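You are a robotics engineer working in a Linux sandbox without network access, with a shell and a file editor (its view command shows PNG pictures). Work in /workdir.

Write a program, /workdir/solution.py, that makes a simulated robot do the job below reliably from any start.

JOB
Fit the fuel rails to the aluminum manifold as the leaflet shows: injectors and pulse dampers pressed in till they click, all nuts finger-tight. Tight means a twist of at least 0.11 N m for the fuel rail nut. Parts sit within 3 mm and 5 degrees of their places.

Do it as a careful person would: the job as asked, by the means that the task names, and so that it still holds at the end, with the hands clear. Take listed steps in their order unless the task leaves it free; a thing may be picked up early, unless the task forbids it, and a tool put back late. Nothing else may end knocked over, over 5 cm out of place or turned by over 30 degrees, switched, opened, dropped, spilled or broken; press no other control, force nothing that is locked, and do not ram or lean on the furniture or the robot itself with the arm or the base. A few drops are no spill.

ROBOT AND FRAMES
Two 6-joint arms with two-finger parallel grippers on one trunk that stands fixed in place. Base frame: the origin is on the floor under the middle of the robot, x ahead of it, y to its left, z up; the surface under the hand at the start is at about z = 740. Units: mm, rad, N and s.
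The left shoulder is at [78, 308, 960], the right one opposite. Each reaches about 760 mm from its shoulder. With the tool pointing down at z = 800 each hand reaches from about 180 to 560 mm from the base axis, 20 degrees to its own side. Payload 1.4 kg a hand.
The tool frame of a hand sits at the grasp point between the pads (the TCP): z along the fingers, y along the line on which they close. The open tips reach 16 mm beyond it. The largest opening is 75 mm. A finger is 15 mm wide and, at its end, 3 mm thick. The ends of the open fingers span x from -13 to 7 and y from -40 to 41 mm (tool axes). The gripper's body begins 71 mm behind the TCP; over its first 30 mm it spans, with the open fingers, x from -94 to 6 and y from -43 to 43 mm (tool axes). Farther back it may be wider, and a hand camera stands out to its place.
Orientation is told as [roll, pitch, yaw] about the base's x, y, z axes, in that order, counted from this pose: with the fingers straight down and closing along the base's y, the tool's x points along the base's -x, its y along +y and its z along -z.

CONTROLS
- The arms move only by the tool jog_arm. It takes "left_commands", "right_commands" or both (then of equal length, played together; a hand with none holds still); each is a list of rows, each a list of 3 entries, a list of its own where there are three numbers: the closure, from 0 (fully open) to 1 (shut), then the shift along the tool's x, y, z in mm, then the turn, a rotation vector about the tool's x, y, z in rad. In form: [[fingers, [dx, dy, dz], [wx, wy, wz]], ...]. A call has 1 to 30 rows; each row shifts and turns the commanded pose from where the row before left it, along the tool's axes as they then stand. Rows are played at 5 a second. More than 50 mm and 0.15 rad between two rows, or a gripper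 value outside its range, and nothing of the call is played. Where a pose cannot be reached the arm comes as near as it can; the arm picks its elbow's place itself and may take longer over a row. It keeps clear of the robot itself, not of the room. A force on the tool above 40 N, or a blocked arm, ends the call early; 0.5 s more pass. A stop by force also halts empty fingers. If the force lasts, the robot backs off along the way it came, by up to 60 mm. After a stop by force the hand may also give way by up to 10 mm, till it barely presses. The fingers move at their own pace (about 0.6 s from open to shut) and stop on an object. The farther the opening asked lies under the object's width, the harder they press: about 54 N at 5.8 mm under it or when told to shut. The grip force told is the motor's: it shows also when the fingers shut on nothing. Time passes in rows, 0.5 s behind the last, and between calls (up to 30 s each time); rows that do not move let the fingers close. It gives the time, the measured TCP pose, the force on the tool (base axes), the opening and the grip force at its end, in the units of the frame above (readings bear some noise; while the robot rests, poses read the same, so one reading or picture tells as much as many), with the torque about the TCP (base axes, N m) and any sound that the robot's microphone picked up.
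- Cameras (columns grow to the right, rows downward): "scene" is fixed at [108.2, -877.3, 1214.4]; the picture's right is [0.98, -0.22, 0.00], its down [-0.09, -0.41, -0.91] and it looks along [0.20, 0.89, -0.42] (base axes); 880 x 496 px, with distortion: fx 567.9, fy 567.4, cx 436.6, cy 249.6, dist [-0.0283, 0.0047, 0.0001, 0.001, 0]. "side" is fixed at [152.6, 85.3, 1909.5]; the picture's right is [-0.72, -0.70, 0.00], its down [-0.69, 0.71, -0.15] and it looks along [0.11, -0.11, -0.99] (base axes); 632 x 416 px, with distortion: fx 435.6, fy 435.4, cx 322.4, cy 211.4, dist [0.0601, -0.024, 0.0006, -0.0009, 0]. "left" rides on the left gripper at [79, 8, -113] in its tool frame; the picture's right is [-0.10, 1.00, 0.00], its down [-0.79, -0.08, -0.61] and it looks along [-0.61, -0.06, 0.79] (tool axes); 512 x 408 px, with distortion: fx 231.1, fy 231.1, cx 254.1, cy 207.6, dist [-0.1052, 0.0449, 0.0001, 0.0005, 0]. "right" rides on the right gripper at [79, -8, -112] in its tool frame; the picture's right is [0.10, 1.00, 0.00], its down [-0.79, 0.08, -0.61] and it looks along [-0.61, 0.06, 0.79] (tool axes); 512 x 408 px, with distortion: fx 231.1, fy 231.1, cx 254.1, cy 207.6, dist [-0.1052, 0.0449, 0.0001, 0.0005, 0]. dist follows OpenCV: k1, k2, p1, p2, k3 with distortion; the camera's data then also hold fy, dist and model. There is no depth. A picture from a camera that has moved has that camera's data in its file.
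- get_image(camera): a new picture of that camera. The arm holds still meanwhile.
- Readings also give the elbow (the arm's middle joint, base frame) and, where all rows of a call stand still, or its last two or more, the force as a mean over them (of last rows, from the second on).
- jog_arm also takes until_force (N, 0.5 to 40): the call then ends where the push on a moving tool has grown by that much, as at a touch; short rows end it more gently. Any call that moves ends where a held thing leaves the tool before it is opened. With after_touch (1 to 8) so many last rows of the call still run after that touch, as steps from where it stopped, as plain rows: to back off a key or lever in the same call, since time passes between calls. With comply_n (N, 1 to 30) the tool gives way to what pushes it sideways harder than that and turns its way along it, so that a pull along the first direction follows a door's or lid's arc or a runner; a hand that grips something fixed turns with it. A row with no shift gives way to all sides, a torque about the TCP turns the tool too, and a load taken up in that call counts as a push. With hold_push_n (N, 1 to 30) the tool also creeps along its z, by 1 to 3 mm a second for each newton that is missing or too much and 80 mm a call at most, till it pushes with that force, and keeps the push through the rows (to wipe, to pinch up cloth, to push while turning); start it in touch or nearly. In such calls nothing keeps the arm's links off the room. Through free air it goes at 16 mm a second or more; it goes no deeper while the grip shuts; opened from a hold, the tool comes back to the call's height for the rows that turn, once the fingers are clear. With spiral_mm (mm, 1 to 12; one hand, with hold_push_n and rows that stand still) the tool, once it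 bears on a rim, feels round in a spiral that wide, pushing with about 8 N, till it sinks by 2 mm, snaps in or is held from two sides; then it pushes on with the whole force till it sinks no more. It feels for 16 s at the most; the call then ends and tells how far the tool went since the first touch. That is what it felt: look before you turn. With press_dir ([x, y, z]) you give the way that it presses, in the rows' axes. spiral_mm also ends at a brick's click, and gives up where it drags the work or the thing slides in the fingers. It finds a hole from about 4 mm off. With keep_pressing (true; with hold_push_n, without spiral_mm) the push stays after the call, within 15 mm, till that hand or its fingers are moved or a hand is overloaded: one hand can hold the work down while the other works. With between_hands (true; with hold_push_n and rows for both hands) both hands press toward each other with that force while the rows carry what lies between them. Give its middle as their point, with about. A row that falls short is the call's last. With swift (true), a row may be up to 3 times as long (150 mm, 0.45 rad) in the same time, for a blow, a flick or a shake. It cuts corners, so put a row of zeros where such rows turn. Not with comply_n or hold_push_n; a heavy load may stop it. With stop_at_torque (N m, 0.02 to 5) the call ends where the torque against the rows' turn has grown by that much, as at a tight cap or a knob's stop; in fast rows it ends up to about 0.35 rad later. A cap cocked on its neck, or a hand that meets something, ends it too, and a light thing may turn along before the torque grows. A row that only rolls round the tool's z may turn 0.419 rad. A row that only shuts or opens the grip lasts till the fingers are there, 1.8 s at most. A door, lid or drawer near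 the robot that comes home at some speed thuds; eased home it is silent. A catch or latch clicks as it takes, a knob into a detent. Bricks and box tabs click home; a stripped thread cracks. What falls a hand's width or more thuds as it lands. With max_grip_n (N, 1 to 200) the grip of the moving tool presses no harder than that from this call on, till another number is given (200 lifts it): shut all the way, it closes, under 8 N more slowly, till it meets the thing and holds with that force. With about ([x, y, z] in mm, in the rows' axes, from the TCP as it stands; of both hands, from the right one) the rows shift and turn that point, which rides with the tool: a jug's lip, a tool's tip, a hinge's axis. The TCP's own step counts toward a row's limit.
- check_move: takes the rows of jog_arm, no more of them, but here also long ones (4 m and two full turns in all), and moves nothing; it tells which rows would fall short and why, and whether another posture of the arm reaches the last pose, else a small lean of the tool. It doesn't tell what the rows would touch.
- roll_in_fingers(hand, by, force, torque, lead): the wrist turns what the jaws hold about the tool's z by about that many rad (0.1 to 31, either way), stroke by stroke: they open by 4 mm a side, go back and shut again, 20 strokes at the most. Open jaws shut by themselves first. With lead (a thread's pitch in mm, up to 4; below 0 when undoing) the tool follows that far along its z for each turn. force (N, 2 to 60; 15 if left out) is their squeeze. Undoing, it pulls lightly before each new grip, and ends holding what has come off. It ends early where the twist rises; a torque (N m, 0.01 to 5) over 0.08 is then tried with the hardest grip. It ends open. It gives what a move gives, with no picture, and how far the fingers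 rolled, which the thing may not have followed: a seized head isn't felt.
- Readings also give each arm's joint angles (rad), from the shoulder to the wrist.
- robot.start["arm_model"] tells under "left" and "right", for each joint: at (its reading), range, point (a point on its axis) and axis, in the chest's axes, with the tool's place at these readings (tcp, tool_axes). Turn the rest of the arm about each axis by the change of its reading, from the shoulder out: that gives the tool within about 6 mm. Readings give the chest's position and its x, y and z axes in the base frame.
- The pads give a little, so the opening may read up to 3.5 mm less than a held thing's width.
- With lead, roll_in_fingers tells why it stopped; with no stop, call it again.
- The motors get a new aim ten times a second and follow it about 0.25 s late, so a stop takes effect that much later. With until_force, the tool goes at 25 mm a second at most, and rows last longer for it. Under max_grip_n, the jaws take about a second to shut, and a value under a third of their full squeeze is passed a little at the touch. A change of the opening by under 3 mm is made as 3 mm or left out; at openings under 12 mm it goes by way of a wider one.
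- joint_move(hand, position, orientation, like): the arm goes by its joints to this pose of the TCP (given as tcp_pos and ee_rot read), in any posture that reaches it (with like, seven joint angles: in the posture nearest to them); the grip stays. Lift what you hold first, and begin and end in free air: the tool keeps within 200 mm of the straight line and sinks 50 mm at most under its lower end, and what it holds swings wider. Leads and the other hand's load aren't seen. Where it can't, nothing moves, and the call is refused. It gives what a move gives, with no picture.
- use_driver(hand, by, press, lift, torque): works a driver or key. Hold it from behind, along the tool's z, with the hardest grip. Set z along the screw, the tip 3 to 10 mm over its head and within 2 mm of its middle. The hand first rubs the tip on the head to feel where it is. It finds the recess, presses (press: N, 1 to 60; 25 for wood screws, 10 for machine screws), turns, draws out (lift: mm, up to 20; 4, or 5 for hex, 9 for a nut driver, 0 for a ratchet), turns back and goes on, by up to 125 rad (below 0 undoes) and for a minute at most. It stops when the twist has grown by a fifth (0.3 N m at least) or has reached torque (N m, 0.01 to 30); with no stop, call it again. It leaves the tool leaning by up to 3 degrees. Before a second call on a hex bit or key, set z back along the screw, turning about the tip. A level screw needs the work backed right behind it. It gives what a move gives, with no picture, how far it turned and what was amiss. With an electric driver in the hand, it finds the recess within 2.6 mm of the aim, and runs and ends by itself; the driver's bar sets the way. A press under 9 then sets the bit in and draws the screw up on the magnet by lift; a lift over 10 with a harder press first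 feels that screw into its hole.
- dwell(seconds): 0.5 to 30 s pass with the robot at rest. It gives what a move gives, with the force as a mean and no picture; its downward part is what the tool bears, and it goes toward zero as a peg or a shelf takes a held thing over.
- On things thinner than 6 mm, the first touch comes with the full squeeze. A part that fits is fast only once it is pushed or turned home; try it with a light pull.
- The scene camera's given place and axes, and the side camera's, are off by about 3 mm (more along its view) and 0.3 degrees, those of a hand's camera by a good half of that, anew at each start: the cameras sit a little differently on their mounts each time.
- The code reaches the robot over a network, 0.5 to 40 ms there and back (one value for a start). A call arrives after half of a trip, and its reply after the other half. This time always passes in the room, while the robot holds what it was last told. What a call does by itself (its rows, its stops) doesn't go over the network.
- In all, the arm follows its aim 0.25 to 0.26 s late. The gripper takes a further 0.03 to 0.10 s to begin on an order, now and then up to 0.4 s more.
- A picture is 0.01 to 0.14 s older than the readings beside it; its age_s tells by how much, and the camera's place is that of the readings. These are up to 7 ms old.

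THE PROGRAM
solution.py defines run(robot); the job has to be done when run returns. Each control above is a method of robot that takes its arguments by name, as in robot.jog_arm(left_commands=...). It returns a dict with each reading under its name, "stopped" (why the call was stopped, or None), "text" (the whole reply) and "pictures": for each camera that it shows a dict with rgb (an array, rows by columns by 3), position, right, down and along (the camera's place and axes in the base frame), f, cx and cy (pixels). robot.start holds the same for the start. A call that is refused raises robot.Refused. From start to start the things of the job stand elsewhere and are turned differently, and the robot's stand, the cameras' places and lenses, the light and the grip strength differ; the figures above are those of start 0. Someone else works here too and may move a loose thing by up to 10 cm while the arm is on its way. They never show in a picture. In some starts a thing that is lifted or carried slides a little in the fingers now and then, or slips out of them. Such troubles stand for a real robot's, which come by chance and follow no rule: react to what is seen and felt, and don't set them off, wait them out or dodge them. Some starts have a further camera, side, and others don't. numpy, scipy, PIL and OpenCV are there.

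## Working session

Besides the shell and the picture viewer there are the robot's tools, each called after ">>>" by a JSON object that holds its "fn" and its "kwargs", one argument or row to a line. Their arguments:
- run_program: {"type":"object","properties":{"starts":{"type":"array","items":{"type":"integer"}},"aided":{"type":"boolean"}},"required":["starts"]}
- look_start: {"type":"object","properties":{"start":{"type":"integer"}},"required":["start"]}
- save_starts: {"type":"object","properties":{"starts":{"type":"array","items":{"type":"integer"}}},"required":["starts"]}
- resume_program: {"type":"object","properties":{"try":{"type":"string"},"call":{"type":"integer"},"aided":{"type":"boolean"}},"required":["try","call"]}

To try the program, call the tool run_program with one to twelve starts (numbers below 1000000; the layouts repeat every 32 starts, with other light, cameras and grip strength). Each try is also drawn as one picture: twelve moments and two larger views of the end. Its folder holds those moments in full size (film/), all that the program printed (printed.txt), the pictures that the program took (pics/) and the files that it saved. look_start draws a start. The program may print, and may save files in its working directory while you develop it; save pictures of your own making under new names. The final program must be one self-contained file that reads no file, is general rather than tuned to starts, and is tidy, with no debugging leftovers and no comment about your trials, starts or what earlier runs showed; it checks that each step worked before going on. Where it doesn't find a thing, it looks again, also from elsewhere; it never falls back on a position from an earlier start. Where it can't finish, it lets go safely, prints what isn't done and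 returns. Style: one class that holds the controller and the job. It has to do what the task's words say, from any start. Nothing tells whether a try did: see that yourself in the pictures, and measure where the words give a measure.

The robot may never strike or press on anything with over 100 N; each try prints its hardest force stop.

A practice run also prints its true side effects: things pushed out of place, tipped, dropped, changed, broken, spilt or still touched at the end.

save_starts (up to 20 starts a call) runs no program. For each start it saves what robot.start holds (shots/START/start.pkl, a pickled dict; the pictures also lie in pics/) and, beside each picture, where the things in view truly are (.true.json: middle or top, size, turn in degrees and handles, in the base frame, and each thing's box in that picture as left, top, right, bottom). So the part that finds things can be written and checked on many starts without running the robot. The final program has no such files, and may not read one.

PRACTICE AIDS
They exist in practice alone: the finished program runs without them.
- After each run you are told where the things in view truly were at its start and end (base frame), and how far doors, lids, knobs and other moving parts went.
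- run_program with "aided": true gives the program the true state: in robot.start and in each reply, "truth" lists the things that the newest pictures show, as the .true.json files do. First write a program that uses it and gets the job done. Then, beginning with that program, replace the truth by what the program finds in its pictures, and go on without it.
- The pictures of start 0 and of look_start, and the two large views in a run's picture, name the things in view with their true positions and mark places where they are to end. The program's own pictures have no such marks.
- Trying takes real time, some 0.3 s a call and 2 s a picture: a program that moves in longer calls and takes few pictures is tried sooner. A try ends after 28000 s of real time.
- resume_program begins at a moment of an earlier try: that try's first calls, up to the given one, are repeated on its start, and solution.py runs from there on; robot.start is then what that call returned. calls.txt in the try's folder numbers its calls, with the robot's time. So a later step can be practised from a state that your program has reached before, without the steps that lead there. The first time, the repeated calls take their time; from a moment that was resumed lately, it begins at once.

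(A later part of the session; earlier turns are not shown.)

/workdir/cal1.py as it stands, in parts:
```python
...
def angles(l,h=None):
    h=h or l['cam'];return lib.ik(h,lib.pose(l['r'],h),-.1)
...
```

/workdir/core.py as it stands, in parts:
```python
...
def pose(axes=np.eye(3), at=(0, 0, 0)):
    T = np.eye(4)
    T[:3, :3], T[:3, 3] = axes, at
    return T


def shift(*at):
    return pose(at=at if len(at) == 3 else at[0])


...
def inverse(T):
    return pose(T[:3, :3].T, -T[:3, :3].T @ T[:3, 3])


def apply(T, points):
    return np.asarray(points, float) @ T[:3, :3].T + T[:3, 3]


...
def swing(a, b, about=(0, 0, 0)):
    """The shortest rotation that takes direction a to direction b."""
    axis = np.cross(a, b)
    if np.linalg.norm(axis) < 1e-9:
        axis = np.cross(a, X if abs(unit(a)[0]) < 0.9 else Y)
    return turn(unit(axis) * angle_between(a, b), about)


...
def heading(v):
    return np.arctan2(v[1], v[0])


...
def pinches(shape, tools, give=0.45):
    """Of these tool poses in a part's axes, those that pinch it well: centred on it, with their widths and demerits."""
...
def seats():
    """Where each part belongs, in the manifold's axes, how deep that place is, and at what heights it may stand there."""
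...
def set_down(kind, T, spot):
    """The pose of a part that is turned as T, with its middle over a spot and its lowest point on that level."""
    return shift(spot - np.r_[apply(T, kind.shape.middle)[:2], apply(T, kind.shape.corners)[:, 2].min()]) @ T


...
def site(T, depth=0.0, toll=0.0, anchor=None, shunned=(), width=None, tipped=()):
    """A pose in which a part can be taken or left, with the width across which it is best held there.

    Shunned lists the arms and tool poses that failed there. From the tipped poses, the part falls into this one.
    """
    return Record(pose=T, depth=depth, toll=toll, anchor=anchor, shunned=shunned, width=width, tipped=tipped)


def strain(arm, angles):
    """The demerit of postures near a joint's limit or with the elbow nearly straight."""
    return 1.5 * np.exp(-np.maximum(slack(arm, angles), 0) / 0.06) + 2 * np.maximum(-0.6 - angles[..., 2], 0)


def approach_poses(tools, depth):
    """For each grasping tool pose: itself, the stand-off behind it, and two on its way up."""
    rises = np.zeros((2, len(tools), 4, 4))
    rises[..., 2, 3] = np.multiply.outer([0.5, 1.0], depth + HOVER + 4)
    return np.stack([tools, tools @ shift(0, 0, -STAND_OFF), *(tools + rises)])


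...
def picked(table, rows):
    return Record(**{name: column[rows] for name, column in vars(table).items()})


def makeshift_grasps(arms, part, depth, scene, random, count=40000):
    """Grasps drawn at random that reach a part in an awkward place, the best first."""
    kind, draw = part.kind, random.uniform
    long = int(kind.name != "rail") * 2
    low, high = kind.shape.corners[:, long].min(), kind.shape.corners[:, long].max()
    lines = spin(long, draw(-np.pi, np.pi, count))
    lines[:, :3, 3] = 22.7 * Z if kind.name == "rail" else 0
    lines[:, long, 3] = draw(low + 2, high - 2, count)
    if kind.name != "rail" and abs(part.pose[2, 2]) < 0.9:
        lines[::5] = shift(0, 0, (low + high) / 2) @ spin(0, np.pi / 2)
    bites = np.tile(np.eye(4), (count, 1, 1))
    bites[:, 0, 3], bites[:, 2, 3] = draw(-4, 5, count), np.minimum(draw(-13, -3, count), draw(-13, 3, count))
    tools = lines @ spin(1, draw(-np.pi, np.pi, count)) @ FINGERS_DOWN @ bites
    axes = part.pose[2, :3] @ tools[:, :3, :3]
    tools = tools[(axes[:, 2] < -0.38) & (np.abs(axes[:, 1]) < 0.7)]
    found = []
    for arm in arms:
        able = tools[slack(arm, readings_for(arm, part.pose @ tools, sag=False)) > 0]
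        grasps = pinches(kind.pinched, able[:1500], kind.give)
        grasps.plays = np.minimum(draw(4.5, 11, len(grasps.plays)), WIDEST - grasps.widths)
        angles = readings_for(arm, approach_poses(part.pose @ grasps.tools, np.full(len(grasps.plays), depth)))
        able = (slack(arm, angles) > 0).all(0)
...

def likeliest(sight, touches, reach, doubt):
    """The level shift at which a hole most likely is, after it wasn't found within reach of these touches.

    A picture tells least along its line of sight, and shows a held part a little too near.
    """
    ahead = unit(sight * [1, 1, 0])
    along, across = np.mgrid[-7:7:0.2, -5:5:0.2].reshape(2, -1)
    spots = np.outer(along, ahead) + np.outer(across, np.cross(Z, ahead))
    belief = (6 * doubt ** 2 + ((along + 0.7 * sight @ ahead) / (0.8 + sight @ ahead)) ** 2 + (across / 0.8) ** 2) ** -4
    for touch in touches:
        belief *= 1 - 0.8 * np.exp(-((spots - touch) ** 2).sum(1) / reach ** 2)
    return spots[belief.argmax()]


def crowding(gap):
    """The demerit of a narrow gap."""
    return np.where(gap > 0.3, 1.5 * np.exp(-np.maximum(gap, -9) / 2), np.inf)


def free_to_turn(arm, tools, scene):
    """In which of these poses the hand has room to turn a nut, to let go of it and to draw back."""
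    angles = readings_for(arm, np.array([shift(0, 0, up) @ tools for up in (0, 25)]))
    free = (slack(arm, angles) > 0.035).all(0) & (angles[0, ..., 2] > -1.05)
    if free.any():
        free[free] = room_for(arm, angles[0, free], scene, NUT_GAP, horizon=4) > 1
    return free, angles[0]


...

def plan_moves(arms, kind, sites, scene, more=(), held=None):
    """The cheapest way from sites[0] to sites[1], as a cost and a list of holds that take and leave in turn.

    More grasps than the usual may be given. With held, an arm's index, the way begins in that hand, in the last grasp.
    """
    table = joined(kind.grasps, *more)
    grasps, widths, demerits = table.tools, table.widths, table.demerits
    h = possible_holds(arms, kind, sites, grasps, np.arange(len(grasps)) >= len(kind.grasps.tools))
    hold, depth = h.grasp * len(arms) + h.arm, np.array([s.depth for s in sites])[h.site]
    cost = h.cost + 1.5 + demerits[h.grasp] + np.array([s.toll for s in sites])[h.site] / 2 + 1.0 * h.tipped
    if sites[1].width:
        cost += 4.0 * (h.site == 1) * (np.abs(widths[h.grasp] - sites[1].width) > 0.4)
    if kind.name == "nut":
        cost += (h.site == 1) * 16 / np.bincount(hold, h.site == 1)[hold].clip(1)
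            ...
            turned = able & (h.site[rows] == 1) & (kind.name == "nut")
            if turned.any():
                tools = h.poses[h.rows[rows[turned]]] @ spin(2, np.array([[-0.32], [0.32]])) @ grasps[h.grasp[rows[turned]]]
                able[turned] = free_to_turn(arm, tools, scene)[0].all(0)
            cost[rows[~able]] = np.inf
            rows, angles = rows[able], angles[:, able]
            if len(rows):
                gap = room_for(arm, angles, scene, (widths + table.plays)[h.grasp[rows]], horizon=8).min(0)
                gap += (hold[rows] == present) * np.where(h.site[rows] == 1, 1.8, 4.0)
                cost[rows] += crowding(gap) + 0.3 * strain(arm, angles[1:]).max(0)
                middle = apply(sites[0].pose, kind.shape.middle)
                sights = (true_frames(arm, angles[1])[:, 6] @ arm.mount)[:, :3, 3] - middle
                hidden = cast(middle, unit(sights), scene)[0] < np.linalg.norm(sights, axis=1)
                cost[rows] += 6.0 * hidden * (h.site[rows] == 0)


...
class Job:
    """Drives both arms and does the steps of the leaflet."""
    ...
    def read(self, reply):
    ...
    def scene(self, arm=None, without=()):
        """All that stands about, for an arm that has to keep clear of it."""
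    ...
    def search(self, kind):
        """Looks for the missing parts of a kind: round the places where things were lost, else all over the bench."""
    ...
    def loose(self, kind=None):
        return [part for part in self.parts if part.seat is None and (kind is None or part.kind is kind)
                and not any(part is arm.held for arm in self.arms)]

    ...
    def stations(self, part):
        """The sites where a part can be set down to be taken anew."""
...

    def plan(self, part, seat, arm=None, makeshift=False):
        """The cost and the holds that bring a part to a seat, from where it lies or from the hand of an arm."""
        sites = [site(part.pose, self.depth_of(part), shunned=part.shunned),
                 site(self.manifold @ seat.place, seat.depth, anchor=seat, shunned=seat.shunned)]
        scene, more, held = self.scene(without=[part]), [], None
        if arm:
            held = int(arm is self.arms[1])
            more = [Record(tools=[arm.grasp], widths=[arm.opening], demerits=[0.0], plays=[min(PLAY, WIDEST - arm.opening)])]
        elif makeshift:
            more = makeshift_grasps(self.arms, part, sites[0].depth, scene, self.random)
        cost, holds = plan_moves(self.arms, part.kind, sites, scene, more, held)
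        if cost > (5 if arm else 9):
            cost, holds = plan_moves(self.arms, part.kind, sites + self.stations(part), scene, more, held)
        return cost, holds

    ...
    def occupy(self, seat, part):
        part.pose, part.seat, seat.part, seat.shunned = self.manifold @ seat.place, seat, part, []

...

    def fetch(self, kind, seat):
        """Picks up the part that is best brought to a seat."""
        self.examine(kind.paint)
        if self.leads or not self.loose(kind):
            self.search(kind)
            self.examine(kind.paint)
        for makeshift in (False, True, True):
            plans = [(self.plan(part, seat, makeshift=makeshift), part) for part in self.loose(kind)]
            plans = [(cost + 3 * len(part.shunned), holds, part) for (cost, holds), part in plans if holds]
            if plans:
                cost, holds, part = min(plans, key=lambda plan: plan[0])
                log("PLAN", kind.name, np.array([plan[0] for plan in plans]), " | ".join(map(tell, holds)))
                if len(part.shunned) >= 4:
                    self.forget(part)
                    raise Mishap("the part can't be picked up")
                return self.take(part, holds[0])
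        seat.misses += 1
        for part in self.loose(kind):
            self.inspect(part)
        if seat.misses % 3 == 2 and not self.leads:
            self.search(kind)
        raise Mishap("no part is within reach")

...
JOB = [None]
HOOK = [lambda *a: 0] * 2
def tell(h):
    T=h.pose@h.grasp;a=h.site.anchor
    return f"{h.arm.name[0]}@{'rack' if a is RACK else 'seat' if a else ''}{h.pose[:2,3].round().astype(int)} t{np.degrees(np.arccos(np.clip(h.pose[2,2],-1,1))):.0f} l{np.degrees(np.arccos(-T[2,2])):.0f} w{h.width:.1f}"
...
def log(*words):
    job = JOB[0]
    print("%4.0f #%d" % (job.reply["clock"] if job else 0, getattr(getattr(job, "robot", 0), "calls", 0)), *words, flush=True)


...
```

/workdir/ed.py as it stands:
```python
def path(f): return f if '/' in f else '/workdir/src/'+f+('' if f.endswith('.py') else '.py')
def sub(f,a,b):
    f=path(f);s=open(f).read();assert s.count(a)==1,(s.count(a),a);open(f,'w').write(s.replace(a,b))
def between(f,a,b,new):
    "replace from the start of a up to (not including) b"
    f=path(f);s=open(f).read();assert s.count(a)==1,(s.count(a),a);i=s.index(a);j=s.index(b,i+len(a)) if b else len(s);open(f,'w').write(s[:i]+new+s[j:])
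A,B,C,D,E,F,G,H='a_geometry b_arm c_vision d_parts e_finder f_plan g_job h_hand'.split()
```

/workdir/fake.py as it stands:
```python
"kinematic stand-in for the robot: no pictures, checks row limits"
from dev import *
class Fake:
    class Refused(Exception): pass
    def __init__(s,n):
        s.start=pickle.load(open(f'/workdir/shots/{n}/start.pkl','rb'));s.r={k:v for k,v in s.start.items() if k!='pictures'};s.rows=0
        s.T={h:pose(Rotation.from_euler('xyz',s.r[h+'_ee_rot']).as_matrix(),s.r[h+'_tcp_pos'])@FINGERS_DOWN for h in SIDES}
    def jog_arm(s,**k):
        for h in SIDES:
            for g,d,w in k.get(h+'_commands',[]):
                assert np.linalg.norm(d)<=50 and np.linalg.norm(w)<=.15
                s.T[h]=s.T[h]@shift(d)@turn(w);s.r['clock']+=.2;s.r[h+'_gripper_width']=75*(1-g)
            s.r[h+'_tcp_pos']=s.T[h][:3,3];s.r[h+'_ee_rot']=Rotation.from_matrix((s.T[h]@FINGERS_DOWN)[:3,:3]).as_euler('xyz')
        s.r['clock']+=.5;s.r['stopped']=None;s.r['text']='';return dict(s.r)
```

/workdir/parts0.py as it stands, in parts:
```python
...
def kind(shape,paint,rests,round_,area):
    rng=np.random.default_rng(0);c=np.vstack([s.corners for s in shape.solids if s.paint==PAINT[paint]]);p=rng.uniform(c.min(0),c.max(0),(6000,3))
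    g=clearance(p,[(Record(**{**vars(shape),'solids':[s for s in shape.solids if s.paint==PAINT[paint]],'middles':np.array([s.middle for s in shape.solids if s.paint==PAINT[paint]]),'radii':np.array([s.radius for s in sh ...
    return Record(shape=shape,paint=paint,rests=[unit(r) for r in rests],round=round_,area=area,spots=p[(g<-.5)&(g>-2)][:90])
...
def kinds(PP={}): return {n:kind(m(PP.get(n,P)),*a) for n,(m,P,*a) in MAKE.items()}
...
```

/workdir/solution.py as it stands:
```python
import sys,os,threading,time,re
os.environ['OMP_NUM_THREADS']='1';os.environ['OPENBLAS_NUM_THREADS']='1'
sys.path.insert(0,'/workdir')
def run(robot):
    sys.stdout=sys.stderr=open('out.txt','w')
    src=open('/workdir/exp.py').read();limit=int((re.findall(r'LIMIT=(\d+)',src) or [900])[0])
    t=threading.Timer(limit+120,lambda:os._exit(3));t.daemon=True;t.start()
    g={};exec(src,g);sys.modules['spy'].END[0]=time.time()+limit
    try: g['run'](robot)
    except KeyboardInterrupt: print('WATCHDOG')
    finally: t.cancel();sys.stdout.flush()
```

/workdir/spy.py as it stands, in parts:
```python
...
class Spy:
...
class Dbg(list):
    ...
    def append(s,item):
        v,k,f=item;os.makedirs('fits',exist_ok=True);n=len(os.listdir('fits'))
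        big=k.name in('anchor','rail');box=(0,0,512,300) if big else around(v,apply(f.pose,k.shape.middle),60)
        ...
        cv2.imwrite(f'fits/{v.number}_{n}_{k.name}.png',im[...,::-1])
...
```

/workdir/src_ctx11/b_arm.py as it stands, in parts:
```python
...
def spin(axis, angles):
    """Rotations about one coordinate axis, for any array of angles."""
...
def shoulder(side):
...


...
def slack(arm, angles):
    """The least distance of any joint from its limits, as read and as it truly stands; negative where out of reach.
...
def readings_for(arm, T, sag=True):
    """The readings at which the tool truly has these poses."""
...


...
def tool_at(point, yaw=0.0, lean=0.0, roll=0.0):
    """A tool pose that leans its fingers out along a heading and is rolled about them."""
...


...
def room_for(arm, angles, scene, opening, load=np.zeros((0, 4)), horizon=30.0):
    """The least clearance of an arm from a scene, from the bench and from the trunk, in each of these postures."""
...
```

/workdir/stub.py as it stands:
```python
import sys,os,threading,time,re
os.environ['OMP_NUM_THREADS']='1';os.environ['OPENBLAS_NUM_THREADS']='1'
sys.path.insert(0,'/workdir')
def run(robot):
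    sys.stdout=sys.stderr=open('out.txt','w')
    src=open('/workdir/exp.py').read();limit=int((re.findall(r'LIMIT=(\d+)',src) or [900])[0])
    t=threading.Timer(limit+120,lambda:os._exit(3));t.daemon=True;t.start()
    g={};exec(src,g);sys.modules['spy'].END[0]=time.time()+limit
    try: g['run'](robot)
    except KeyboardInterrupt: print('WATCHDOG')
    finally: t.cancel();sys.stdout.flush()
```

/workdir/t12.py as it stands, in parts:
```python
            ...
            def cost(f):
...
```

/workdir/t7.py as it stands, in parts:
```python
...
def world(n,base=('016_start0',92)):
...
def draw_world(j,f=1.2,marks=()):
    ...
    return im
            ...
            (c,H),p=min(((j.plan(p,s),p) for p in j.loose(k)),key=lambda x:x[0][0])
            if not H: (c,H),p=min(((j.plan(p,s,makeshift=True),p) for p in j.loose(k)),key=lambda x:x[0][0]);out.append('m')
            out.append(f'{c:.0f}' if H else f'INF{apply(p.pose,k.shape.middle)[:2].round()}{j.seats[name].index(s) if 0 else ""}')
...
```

```bash
cd /workdir && cat > t33.py <<'EOF'
from t7 import *
def tipmap(j,xs,ys,h=5):
    rnd=np.random.default_rng(0);sc=j.scene(without=j.loose());M=np.zeros((len(xs),len(ys)))
    for a,x in enumerate(xs):
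        for b,y in enumerate(ys):
            best=-9
            for arm in j.arms:
                n=1500;p=np.array([x,y,740+h]);T=tool_at((0,0,0),heading(p-shoulder(arm.side))+rnd.uniform(-1.2,1.2,n),rnd.uniform(.2,1.1,n),rnd.uniform(-2.2,2.2,n))
                T[:,:3,3]=p-15*T[:,:3,2];q=readings_for(arm,T);q=q[slack(arm,q)>.01][:250]
                if len(q): best=max(best,room_for(arm,q,sc,0.,horizon=8).max())
            M[a,b]=best
    return M
n=int(sys.argv[1]);j=world(n);m=j.manifold[:2,3];xs=m[0]+np.arange(195,90,-20);ys=m[1]+np.arange(200,-201,-25)
print(n,m,'y',ys.astype(int))
for x,r in zip(xs,tipmap(j,xs,ys)): print(int(x),' '.join('%3d'%v if v>-9 else '  .' for v in r.round()))
k=j.kinds[sys.argv[2]];j.parts=[]
for x in xs:
    row=[]
    for y in ys[::2]:
        c=0
        for yaw in (0,1.57,3.14,4.71)[:4 if k.name=='injector' else 1]:
            p=Record(kind=k,pose=set_down(k,spin(2,yaw)@swing(k.rests[0].up,Z),(x,y,740)),seat=None,shunned=[])
            c+=sum(len(g.widths) for g in makeshift_grasps(j.arms,p,0.,j.scene(),j.random,15000))>0
        row.append(c)
    print(int(x),' '.join('%3d    '%v for v in row))
EOF
export OMP_NUM_THREADS=1 OPENBLAS_NUM_THREADS=1; python3 t33.py 8 injector > /tmp/p1.txt & python3 t33.py 11 spacer > /tmp/p2.txt; wait; cat /tmp/p1.txt /tmp/p2.txt; sed -n 133,138p src/b_arm.py
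```

```text
8 [ 550. -100.] y [ 100   75   50   25    0  -25  -50  -75 -100 -125 -150 -175 -200 -225 -250 -275 -300]
745   3   3   2   2   2  -2   .   .   .  -8  -1   0   1   3   3   3   3
725   3   3   3   2   2   1  -8   .   .   0   1   2   2   3   3   3   3
705   3   3   3   3   3   2  -2   .   .  -7   3   3   3   3   3   3   3
685   3   3   3   3   3   3   0   .   .  -3   3   2   3   3   3   3   3
665   3   3   3   3   3   1  -4  -6  -3   .  -4   3   3   3   3   3   3
645   3   3   3   3   1  -1  -6  -2  -4  -7  -7   0   3   3   3   3   3
745   1       0       0       0       0       0       0       0       1    
725   3       0       0       0       0       0       0       2       3    
705   3       0       0       0       0       0       1       3       3    
685   4       0       0       0       0       0       0       4       3    
665   3       1       0       0       0       0       0       4       4    
645   3       1       0       0       0       0       0       4       4    
11 [ 500. -100.] y [ 100   75   50   25    0  -25  -50  -75 -100 -125 -150 -175 -200 -225 -250 -275 -300]
695   3   3   3   3   3   2   2   1   1   1   3   3   3   3   3   3   3
675   3   3   3   3   3   3   2   0  -1   2   3   3   3   3   3   3   3
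655   3   3   3   3   3   3   3   1   0   2   3   3   3   3   3   3   3
635   3   3   3   3   3   3   3   1  -3   0   3   3   3   3   3   4   3
615   3   3   3   3   3   3   2  -1  -3  -7   2   3   3   3   3   3   3
595   3   3   3   3   3   2  -5  -2  -4  -7  -5   3   3   3   3   3   3
695   1       1       1       0       1       1       1       1       1    
675   1       1       1       1       1       1       1       1       1    
655   1       1       1       1       0       1       1       1       1    
635   1       1       1       1       0       1       1       1       1    
615   1       1       1       1       0       1       1       1       1    
595   1       1       1       1       1       1       1       1       1    
def tool_at(point, yaw=0.0, lean=0.0, roll=0.0):
    """A tool pose that leans its fingers out along a heading and is rolled about them."""
    return shift(point) @ spin(2, yaw) @ spin(1, -np.asarray(lean)) @ spin(2, roll) @ FINGERS_DOWN


# A finger's sections from its tip back: z, front x, back x and thickness, in the tool's axes.
```

```bash
cd /workdir && cat > t34.py <<'EOF'
from t7 import *
def cands(j,p,count=150000):
    "all reachable makeshift grasps, as angles"
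    out=[];kind=p.kind;keep=core.room_for
    def spy(arm,angles,scene,opening,**k): out.append((arm,angles,opening));return np.full(angles.shape[:-1],5.)
    core.room_for=spy
    for _ in range(count//40000): makeshift_grasps(j.arms,p,0.,j.scene(without=[p]),j.random)
    core.room_for=keep;return out
CASES=[(8,(690,-66)),(8,(709,66)),(14,(685,136)),(31,(677,177)),(11,(633,-98)),(9,(690,0))]
for n,xy in CASES[int(sys.argv[1])::2]:
    j=world(n);p=min(j.parts,key=lambda p:np.hypot(*(apply(p.pose,p.kind.shape.middle)[:2]-xy)));C=cands(j,p);M=j.manifold
    print(n,apply(p.pose,p.kind.shape.middle).round(),sum(len(c[2]) for c in C),'dy 90..-90')
    for dx in (0,-25,-45,-80,-120):
        row=[]
        for dy in (90,45,25,0,-25,-45,-90):
            j.manifold=shift(dx,dy,0)@M;sc=j.scene(without=[p])
            g=np.concatenate([room_for(a,q,sc,o,horizon=8).min(0) for a,q,o in C if len(o)]);row.append('%5.1f/%-3d'%(g.max(),(g>.3).sum()))
        print('%5d'%dx,*row,flush=True)
EOF
export OMP_NUM_THREADS=1 OPENBLAS_NUM_THREADS=1; python3 t34.py 0 > /tmp/p1.txt & python3 t34.py 1 > /tmp/p2.txt; wait; cat /tmp/p1.txt /tmp/p2.txt;  python3 - <<'EOF'
from t7 import *
cv2.imwrite('v/a.png',np.vstack([np.hstack([draw_world(world(n),.55)[:,80:-80] for n in r]) for r in ((14,31),(9,29),(4,16))])[...,::-1])
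EOF
```

```text
8 [690. -66. 749.] 798 dy 90..-90
    0  -7.3/0   -14.0/0   -15.9/0   -12.0/0    -8.9/0    -2.3/0    -0.1/0  
  -25  -5.0/0   -14.5/0   -14.8/0    -5.8/0    -8.9/0    -2.3/0     1.8/3  
  -45  -4.3/0    -7.7/0   -10.5/0    -4.3/0    -5.0/0    -2.3/0     1.8/3  
  -80  -5.2/0    -3.2/0    -3.7/0    -5.2/0    -2.3/0    -2.3/0     1.8/3  
 -120  -2.5/0    -1.3/0    -3.2/0    -1.6/0    -1.4/0    -0.1/0     1.8/3  
14 [685. 136. 749.] 1121 dy 90..-90
    0  -9.8/0    -8.6/0    -7.5/0     0.0/0     3.3/9     4.2/21    4.2/42 
  -25  -4.7/0    -2.0/0    -2.5/0     3.3/5     4.2/26    4.2/38    4.2/42 
  -45  -2.4/0     0.6/2     3.3/5     4.2/20    4.2/38    4.2/42    4.2/42 
  -80   3.3/4     4.2/39    4.2/38    4.2/42    4.2/42    4.2/42    4.2/42 
 -120   4.2/42    4.2/42    4.2/42    4.2/42    4.2/42    4.2/42    4.2/42 
11 [633. -98. 758.] 5081 dy 90..-90
    0   8.0/842   8.0/70    1.6/2    -1.5/0     6.1/9     5.5/18    8.0/270
  -25   8.0/894   8.0/312   8.0/138   8.0/109   8.0/47    8.0/107   8.0/394
  -45   8.0/952   8.0/644   8.0/474   8.0/404   8.0/415   8.0/407   8.0/506
  -80   8.0/1141   8.0/987   8.0/837   8.0/736   8.0/711   8.0/728   8.0/833
 -120   8.0/1543   8.0/1289   8.0/1179   8.0/1165   8.0/1207   8.0/1302   8.0/1520
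8 [709.  66. 749.] 1532 dy 90..-90
    0   1.0/2     1.4/3     1.4/3     1.4/3     1.4/3     3.1/27    3.5/27 
  -25   1.4/3     1.4/3     1.4/3     1.4/3     1.4/3     3.1/27    3.5/27 
  -45   1.4/3     1.4/3     1.4/3     1.4/3     1.4/3     3.1/27    3.5/27 
  -80   1.4/3     1.4/3     1.4/3     1.4/3     1.4/3     3.5/27    3.5/27 
 -120   1.4/3     1.4/5     1.4/5     3.5/27    3.5/27    3.5/27    3.5/27 
31 [677. 177. 749.] 1492 dy 90..-90
    0  -7.7/0     0.6/1     0.6/1     0.6/1     0.8/2     0.8/4     0.8/4  
  -25  -4.1/0    -2.0/0     0.6/1     0.6/1     0.7/2     0.7/4     0.8/6  
  -45   0.8/1    -1.6/0    -1.4/0     0.8/1     0.7/3     0.7/5     1.7/10 
  -80   2.3/9     2.3/8     1.7/7     1.7/7     0.8/7     2.3/8     1.7/10 
 -120   2.3/12    2.3/12    2.3/12    2.3/12    2.3/12    2.3/12    2.3/12 
9 [ 683. -162.  745.] 2504 dy 90..-90
    0   4.7/53    4.7/53    4.7/52    4.1/46    3.8/38    3.8/34    3.8/17 
  -25   4.7/53    4.7/53    4.7/52    4.1/46    3.8/38    3.8/34    3.8/17 
  -45   4.7/53    4.7/53    4.7/52    4.1/46    3.8/38    3.8/34    3.8/18 
  -80   4.7/53    4.7/53    4.7/52    4.1/47    3.8/40    3.8/34    3.8/22 
 -120   4.7/53    4.7/53    4.7/53    4.7/53    4.7/50    4.7/47    3.8/41 
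```

View /workdir/v/a.png

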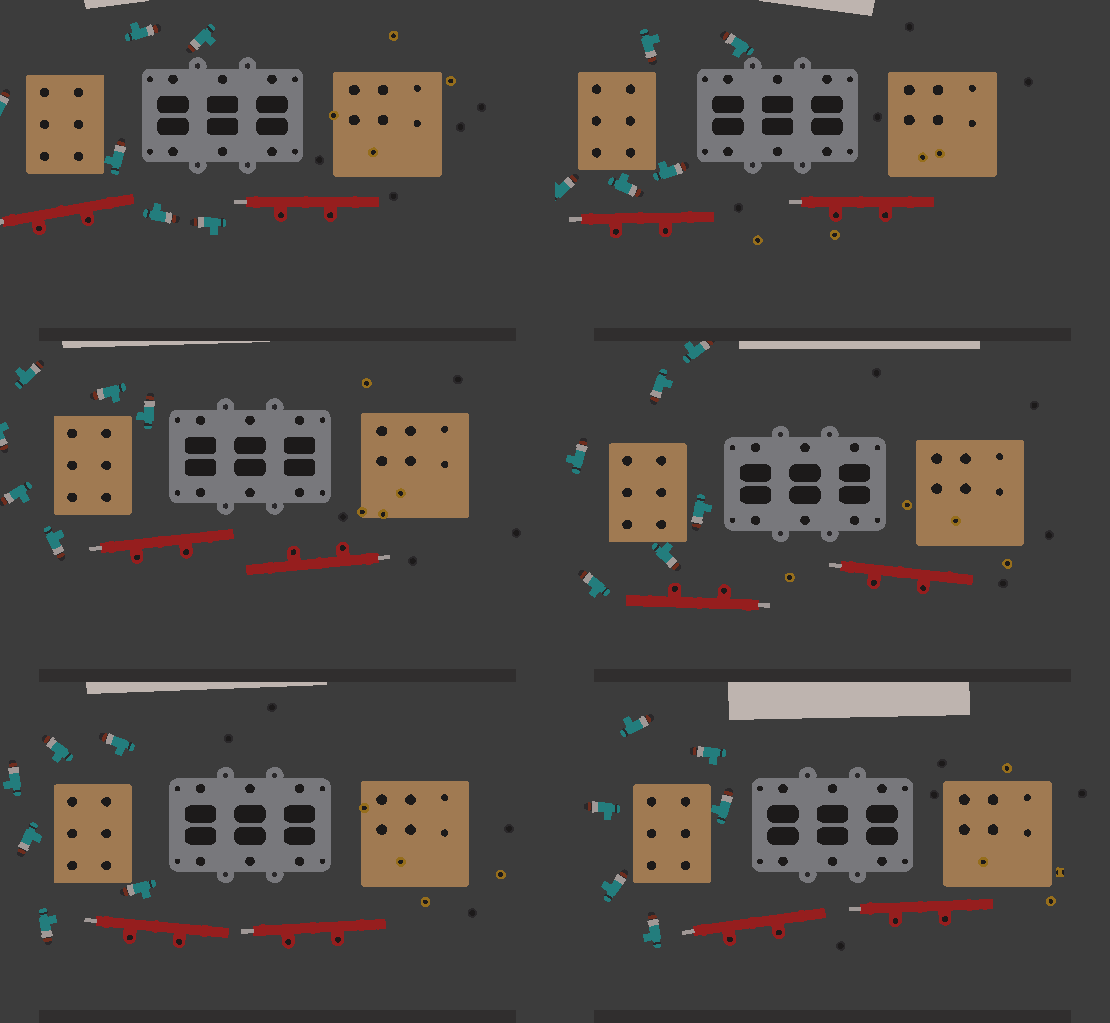

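```bash
cd /workdir && cat > /tmp/e3.py <<'EOF'
from ed import *
between(F,'''    axes = part.pose[2, :3] @ tools[:, :3, :3]''','def likeliest','''    return [grasps for arm in arms for grasps in refined_grasps(arm, part, tools, depth, scene, random)]


def refined_grasps(arm, part, tools, depth, scene, random):
    """Yields the best of these grasps for an arm, then the best of some near them, and so on."""
    for spread in (1.0, 0.6, 0.4, 0.0):
        axes = part.pose[2, :3] @ tools[:, :3, :3]
        tools = tools[(axes[:, 2] < -0.38) & (np.abs(axes[:, 1]) < 0.7)]
        tools = tools[slack(arm, readings_for(arm, part.pose @ tools, sag=False)) > 0]
        grasps = pinches(part.kind.pinched, tools[:1500], part.kind.give)
        grasps.plays = np.minimum(random.uniform(4.5, 11, len(grasps.plays)), WIDEST - grasps.widths)
        angles = readings_for(arm, approach_poses(part.pose @ grasps.tools, np.full(len(grasps.plays), depth)))
        able = (slack(arm, angles) > 0).all(0)
        if not able.any():
            return
        grasps, angles = picked(grasps, able), angles[:, able]
        gap = room_for(arm, angles, scene, grasps.widths + grasps.plays, horizon=8).min(0)
        grasps.demerits += 1 + 12 / grasps.plays + 3 * (part.pose[2, :3] @ grasps.tools[:, :3, :3])[:, 1] ** 2
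        best = picked(grasps, np.argsort(grasps.demerits + crowding(gap, 99) + strain(arm, angles).max(0))[:12])
        yield best
        tools = np.repeat(best.tools, 60, axis=0)
        for axis in range(3):
            tools = tools @ spin(axis, random.normal(0, 0.07 * spread, len(tools)))
        tools[:, :3, 3] += random.normal(0, 2 * spread, (len(tools), 3))
        tools = random.permutation(tools)


''')
between(F,'def crowding(','def free_to_turn','''def crowding(gap, leeway):
    """The demerit of a narrow gap; leeway is how much of the usual margin may be given up."""
    return np.where(gap + leeway > 0.3, 1.5 * np.exp(np.minimum(-gap, 0) / 2) + 2 * np.maximum(-gap, 0), np.inf)


''')
sub(F,'''                gap += (hold[rows] == present) * np.where(h.site[rows] == 1, 1.8, 4.0)
                cost[rows] += crowding(gap) + 0.3''','''                given = np.where(h.site[rows] == 0, leeway, (hold[rows] == present) * np.where(h.site[rows] == 1, 1.8, 4.0))
                cost[rows] += crowding(gap, given) + 0.3''')
sub(F,'more=(), held=None):','more=(), held=None, leeway=0.0):')
sub(F,'''begins in that hand, in the last grasp.
''','''begins in that hand, in the last grasp.
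    Leeway is how much of the usual margin the hand may give up where it takes the part.
''')
sub(F,'"""Grasps drawn at random that reach a part in an awkward place, the best first."""','"""Tables of grasps, drawn at random, that reach a part in an awkward place."""')
sub(H,'def plan(self, part, seat, arm=None, makeshift=False):','def plan(self, part, seat, arm=None, leeway=None):')
sub(H,'''from where it lies or from the hand of an arm."""''','''from where it lies or from the hand of an arm.

        With leeway, makeshift grasps are tried too, and the hand may give up that much of its margin.
        """''')
sub(H,'elif makeshift:','elif leeway is not None:')
sub(H,'sites, scene, more, held)\n        if cost','sites, scene, more, held, leeway or 0)\n        if cost')
sub(H,'self.stations(part), scene, more, held)','self.stations(part), scene, more, held, leeway or 0)')
between(H,'        for makeshift in (False, True, True):','            plans = [(cost + 3','''        behind = [part for part in self.loose(kind) if self.is_behind(part)]
        for parts, leeway in [(behind, None), (behind, 2.0), (self.loose(kind), None), (self.loose(kind), 2.0 + seat.misses)]:
            plans = [(self.plan(part, seat, leeway=leeway), part) for part in parts]
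''')
sub(H,'''    def fetch(self, kind, seat):
        """Picks up the part that is best brought to a seat."""''','''    def is_behind(self, part):
        x, y, _ = apply(inverse(self.manifold) @ part.pose, part.kind.shape.middle)
        return x > 84 and abs(y) < 200

    def fetch(self, kind, seat):
        """Picks up the part that is best brought to a seat; first those to which fitted parts would bar the way."""''')
EOF
PYTHONPATH=/workdir python3 /tmp/e3.py; sed -i 's/makeshift=True/leeway=2./' t7.py t23.py; cat > t32.py <<'EOF'
from t7 import *
CASES=[(8,(690,-66)),(8,(709,66)),(14,(685,136)),(31,(677,177)),(11,(633,-98)),(29,(740,250))]
for n,xy in CASES[int(sys.argv[1])::2]:
    j=world(n);p=min(j.parts,key=lambda p:np.hypot(*(apply(p.pose,p.kind.shape.middle)[:2]-xy)));s=j.seats[p.kind.name][0]
    for full in (0,1):
        if full:
            for q,t in zip([q for q in j.loose(j.kinds['injector']) if q is not p],j.seats['injector'][::-1]): j.occupy(t,q)
        for lw in (2,2,8):
            t=time.time();c,H=j.plan(p,s,leeway=lw)
            if H: h=H[0];q=readings_for(h.arm,approach_poses((h.pose@h.grasp)[None],np.zeros(1)));print(n,xy,full,lw,round(c),tell(h),len(H),'gap',room_for(h.arm,q,j.scene(without=[p]),h.width+h.play)[:,0],'elbow',q[0,0,2].round(2),round(h.play),f'{time.time()-t:.0f}s')
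            else: print(n,xy,full,lw,'inf')
EOF
export OMP_NUM_THREADS=1 OPENBLAS_NUM_THREADS=1; python3 t32.py 0 > /tmp/p1.txt 2>&1 & python3 t32.py 1 > /tmp/p2.txt 2>&1; wait; cat /tmp/p1.txt /tmp/p2.txt
```

```text
8 (690, -66) 0 2 inf
8 (690, -66) 0 2 inf
8 (690, -66) 0 8 inf
8 (690, -66) 1 2 inf
8 (690, -66) 1 2 inf
8 (690, -66) 1 8 inf
14 (685, 136) 0 2 24 l@[666 163] t91 l43 w18.5 6 gap [ 1.06 10.41  1.06  2.37] elbow -0.88 7 3s
14 (685, 136) 0 2 28 l@[666 163] t91 l49 w18.7 8 gap [1.31 5.05 2.39 2.39] elbow -0.76 11 3s
14 (685, 136) 0 8 28 l@[666 163] t91 l44 w18.5 6 gap [ 0.29 10.13  0.29  0.29] elbow -0.93 8 3s
14 (685, 136) 1 2 inf
14 (685, 136) 1 2 inf
14 (685, 136) 1 8 38 l@[666 163] t91 l40 w18.6 6 gap [-5.11  1.22 -3.71 -2.14] elbow -0.94 10 3s
11 (633, -98) 0 2 13 r@[633 -98] t0 l33 w15.5 2 gap [-0.19  0.99 -0.19  4.21] elbow -0.87 9 8s
11 (633, -98) 0 2 11 r@[633 -98] t0 l32 w15.4 2 gap [0.98 0.73 0.98 2.96] elbow -1.01 10 8s
11 (633, -98) 0 8 12 r@[633 -98] t0 l32 w15.1 2 gap [0.07 1.58 0.07 4.27] elbow -0.99 10 7s
11 (633, -98) 1 2 11 r@[633 -98] t0 l32 w15.4 2 gap [0.87 2.67 0.87 4.27] elbow -0.99 10 7s
11 (633, -98) 1 2 12 r@[633 -98] t0 l31 w15.3 2 gap [0.28 2.74 0.28 5.15] elbow -1.01 9 7s
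11 (633, -98) 1 8 12 r@[633 -98] t0 l32 w15.2 2 gap [2.09 0.86 2.09 3.4 ] elbow -0.98 11 7s
8 (709, 66) 0 2 17 l@[713  34] t91 l51 w13.7 4 gap [0.73 4.74 5.56 5.56] elbow -0.72 11 2s
8 (709, 66) 0 2 16 l@[713  34] t91 l52 w13.8 4 gap [2.34 1.87 3.23 3.23] elbow -0.82 11 2s
8 (709, 66) 0 8 21 l@[713  34] t91 l43 w13.8 4 gap [ 0.01 17.59  8.01 16.01] elbow -0.76 6 2s
8 (709, 66) 1 2 22 l@[713  34] t91 l49 w16.6 6 gap [ 0.48 15.82  6.09 12.26] elbow -0.77 11 2s
8 (709, 66) 1 2 17 l@[713  34] t91 l49 w13.8 4 gap [ 0.85 14.2   2.43 10.43] elbow -0.71 10 2s
8 (709, 66) 1 8 22 l@[713  34] t91 l53 w16.4 6 gap [ 0.89  2.88  8.89 13.8 ] elbow -0.76 9 2s
31 (677, 177) 0 2 25 l@[699 201] t91 l28 w13.9 6 gap [ 1.34 14.83  9.34 17.34] elbow -0.86 9 2s
31 (677, 177) 0 2 25 l@[699 201] t91 l30 w18.6 6 gap [ 0.6  10.67  8.6  14.29] elbow -0.71 10 3s
31 (677, 177) 0 8 25 l@[699 201] t91 l33 w18.7 6 gap [0.31 2.87 7.81 7.81] elbow -0.64 9 3s
31 (677, 177) 1 2 29 l@[699 201] t91 l28 w18.6 6 gap [0.33 8.23 2.24 4.92] elbow -0.83 9 3s
31 (677, 177) 1 2 29 l@[699 201] t91 l28 w13.8 6 gap [ 1.07 13.63  7.73  9.06] elbow -0.82 9 3s
31 (677, 177) 1 8 28 l@[699 201] t91 l30 w13.8 6 gap [0.75 8.3  2.65 3.84] elbow -0.71 9 3s
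29 (740, 250) 0 2 15 l@[764 217] t91 l53 w13.8 4 gap [ 0.96 15.18  8.97 16.97] elbow -0.62 10 1s
29 (740, 250) 0 2 16 l@[764 217] t91 l50 w13.8 4 gap [ 1.17  4.9   9.17 17.17] elbow -0.63 11 1s
29 (740, 250) 0 8 15 l@[764 217] t91 l51 w13.8 4 gap [ 2.3   3.34 10.3  18.3 ] elbow -0.69 10 1s
29 (740, 250) 1 2 19 l@[764 217] t91 l55 w16.5 4 gap [ 1.01 18.33  9.01 17.02] elbow -0.66 11 2s
29 (740, 250) 1 2 18 l@[764 217] t91 l51 w13.7 4 gap [ 0.64 19.61  8.64 16.64] elbow -0.7 10 2s
29 (740, 250) 1 8 19 l@[764 217] t91 l53 w16.5 4 gap [ 1.17 19.26  9.17 17.17] elbow -0.63 11 2s
```

```bash
cd /workdir && python3 - <<'EOF'
import glob,re
tot=0;runs=0;hit=set()
for f in sorted(glob.glob('runs/0[2-3]*_start*/out.txt')):
    L=open(f,errors='ignore').read().split('\n');n=sum(' shut ' in l for l in L);tot+=n;runs+=n>2;last=None;plan=''
    if '031' in f: L=L[:3000]
    for i,l in enumerate(L):
        if ' shut ' in l: last=l
        if 'PLAN ' in l and re.search('PLAN [a-z]',l): plan=l.split()[3]
        if 'left the fingers' in l and last:
            hit.add(f);prev=[x for x in L[max(0,i-6):i] if re.search(r'grasp|PLAN|settle|peck|press|shut|down',x)][-1:]
            print(f[5:-8],plan,int(l.split()[0])-int(last.split()[0]),'s',int(l.split()[1][1:])-int(last.split()[1][1:]),'calls',l.split()[3],'|',' '.join(prev[0].split()[2:4]) if prev else '',n)
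print(tot,runs,len(hit))
EOF
```

```text
035_start14 injector 4 s 4 calls deliver | PLAN 6.4 17
035_start5 injector 4 s 4 calls deliver | PLAN 12.5 22
035_start5 injector 4 s 4 calls deliver | PLAN 6.2 22
035_start5 nut 76 s 40 calls deliver | settle 2 22
036_start5 nut 3 s 3 calls fetch | shut 15.5 5
036_start8 nut 3 s 2 calls fetch | shut 15.2 5
626 56 4
```

```bash
cd /workdir && cp exp.py exp_right.py && cat > exp.py <<'EOF'
from spy import *
LIMIT=6300
core.PATIENCE=4800
class J(Job):
    def attempt(s,*a):
        try: r=Job.attempt(s,*a)
        except Exception: traceback.print_exc();r=False;s.bad=getattr(s,'bad',0)+1
        if getattr(s,'bad',0)>5: raise KeyboardInterrupt
        return r
def run(robot):
    j=J(Spy(robot));core.JOB[0]=j;core.DEBUG=Dbg();core.HOOK[0]=checkpoint
    try: j.run()
    except Exception: traceback.print_exc()
    log('END',round(time.time()-core.T0),'s real',round(time.process_time()),'s cpu')
EOF
cp exp.py exp_full.py; (python3 t15.py 14 | grep "PLAN\|MISHAP\|Error\|RANGE" | cut -c1-150 | awk 'NR<4 || /MISHAP|Error/' | head -20) 2>&1 | tail; cmp solution.py stub.py; df -h /workdir | tail -1; du -sh runs
```

```text
  43 #24 PLAN injector [28.34] l@[666 163] t91 l51 w18.7 | l@[410 534] t91 l51 w18.7 | l@[410 534] t91 l6 w29.8 | l@[456 530] t91 l6 w29.8 | l@[456 53
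 475 #266 MISHAP deliver the nut is upside down
 517 #289 MISHAP deliver the nut is upside down
 591 #325 MISHAP deliver the hand is held back
 597 #330 MISHAP deliver the hand is held back
 600 #333 MISHAP deliver the hand is held back
 736 #410 MISHAP tighten the hand is held back
 801 #446 MISHAP deliver the nut is upside down
 877 #486 MISHAP deliver the nut is upside down
 976 #539 MISHAP tighten the hand is held back
/dev/vda        252G  8.2G   73G  11% /
6.4G	runs
```

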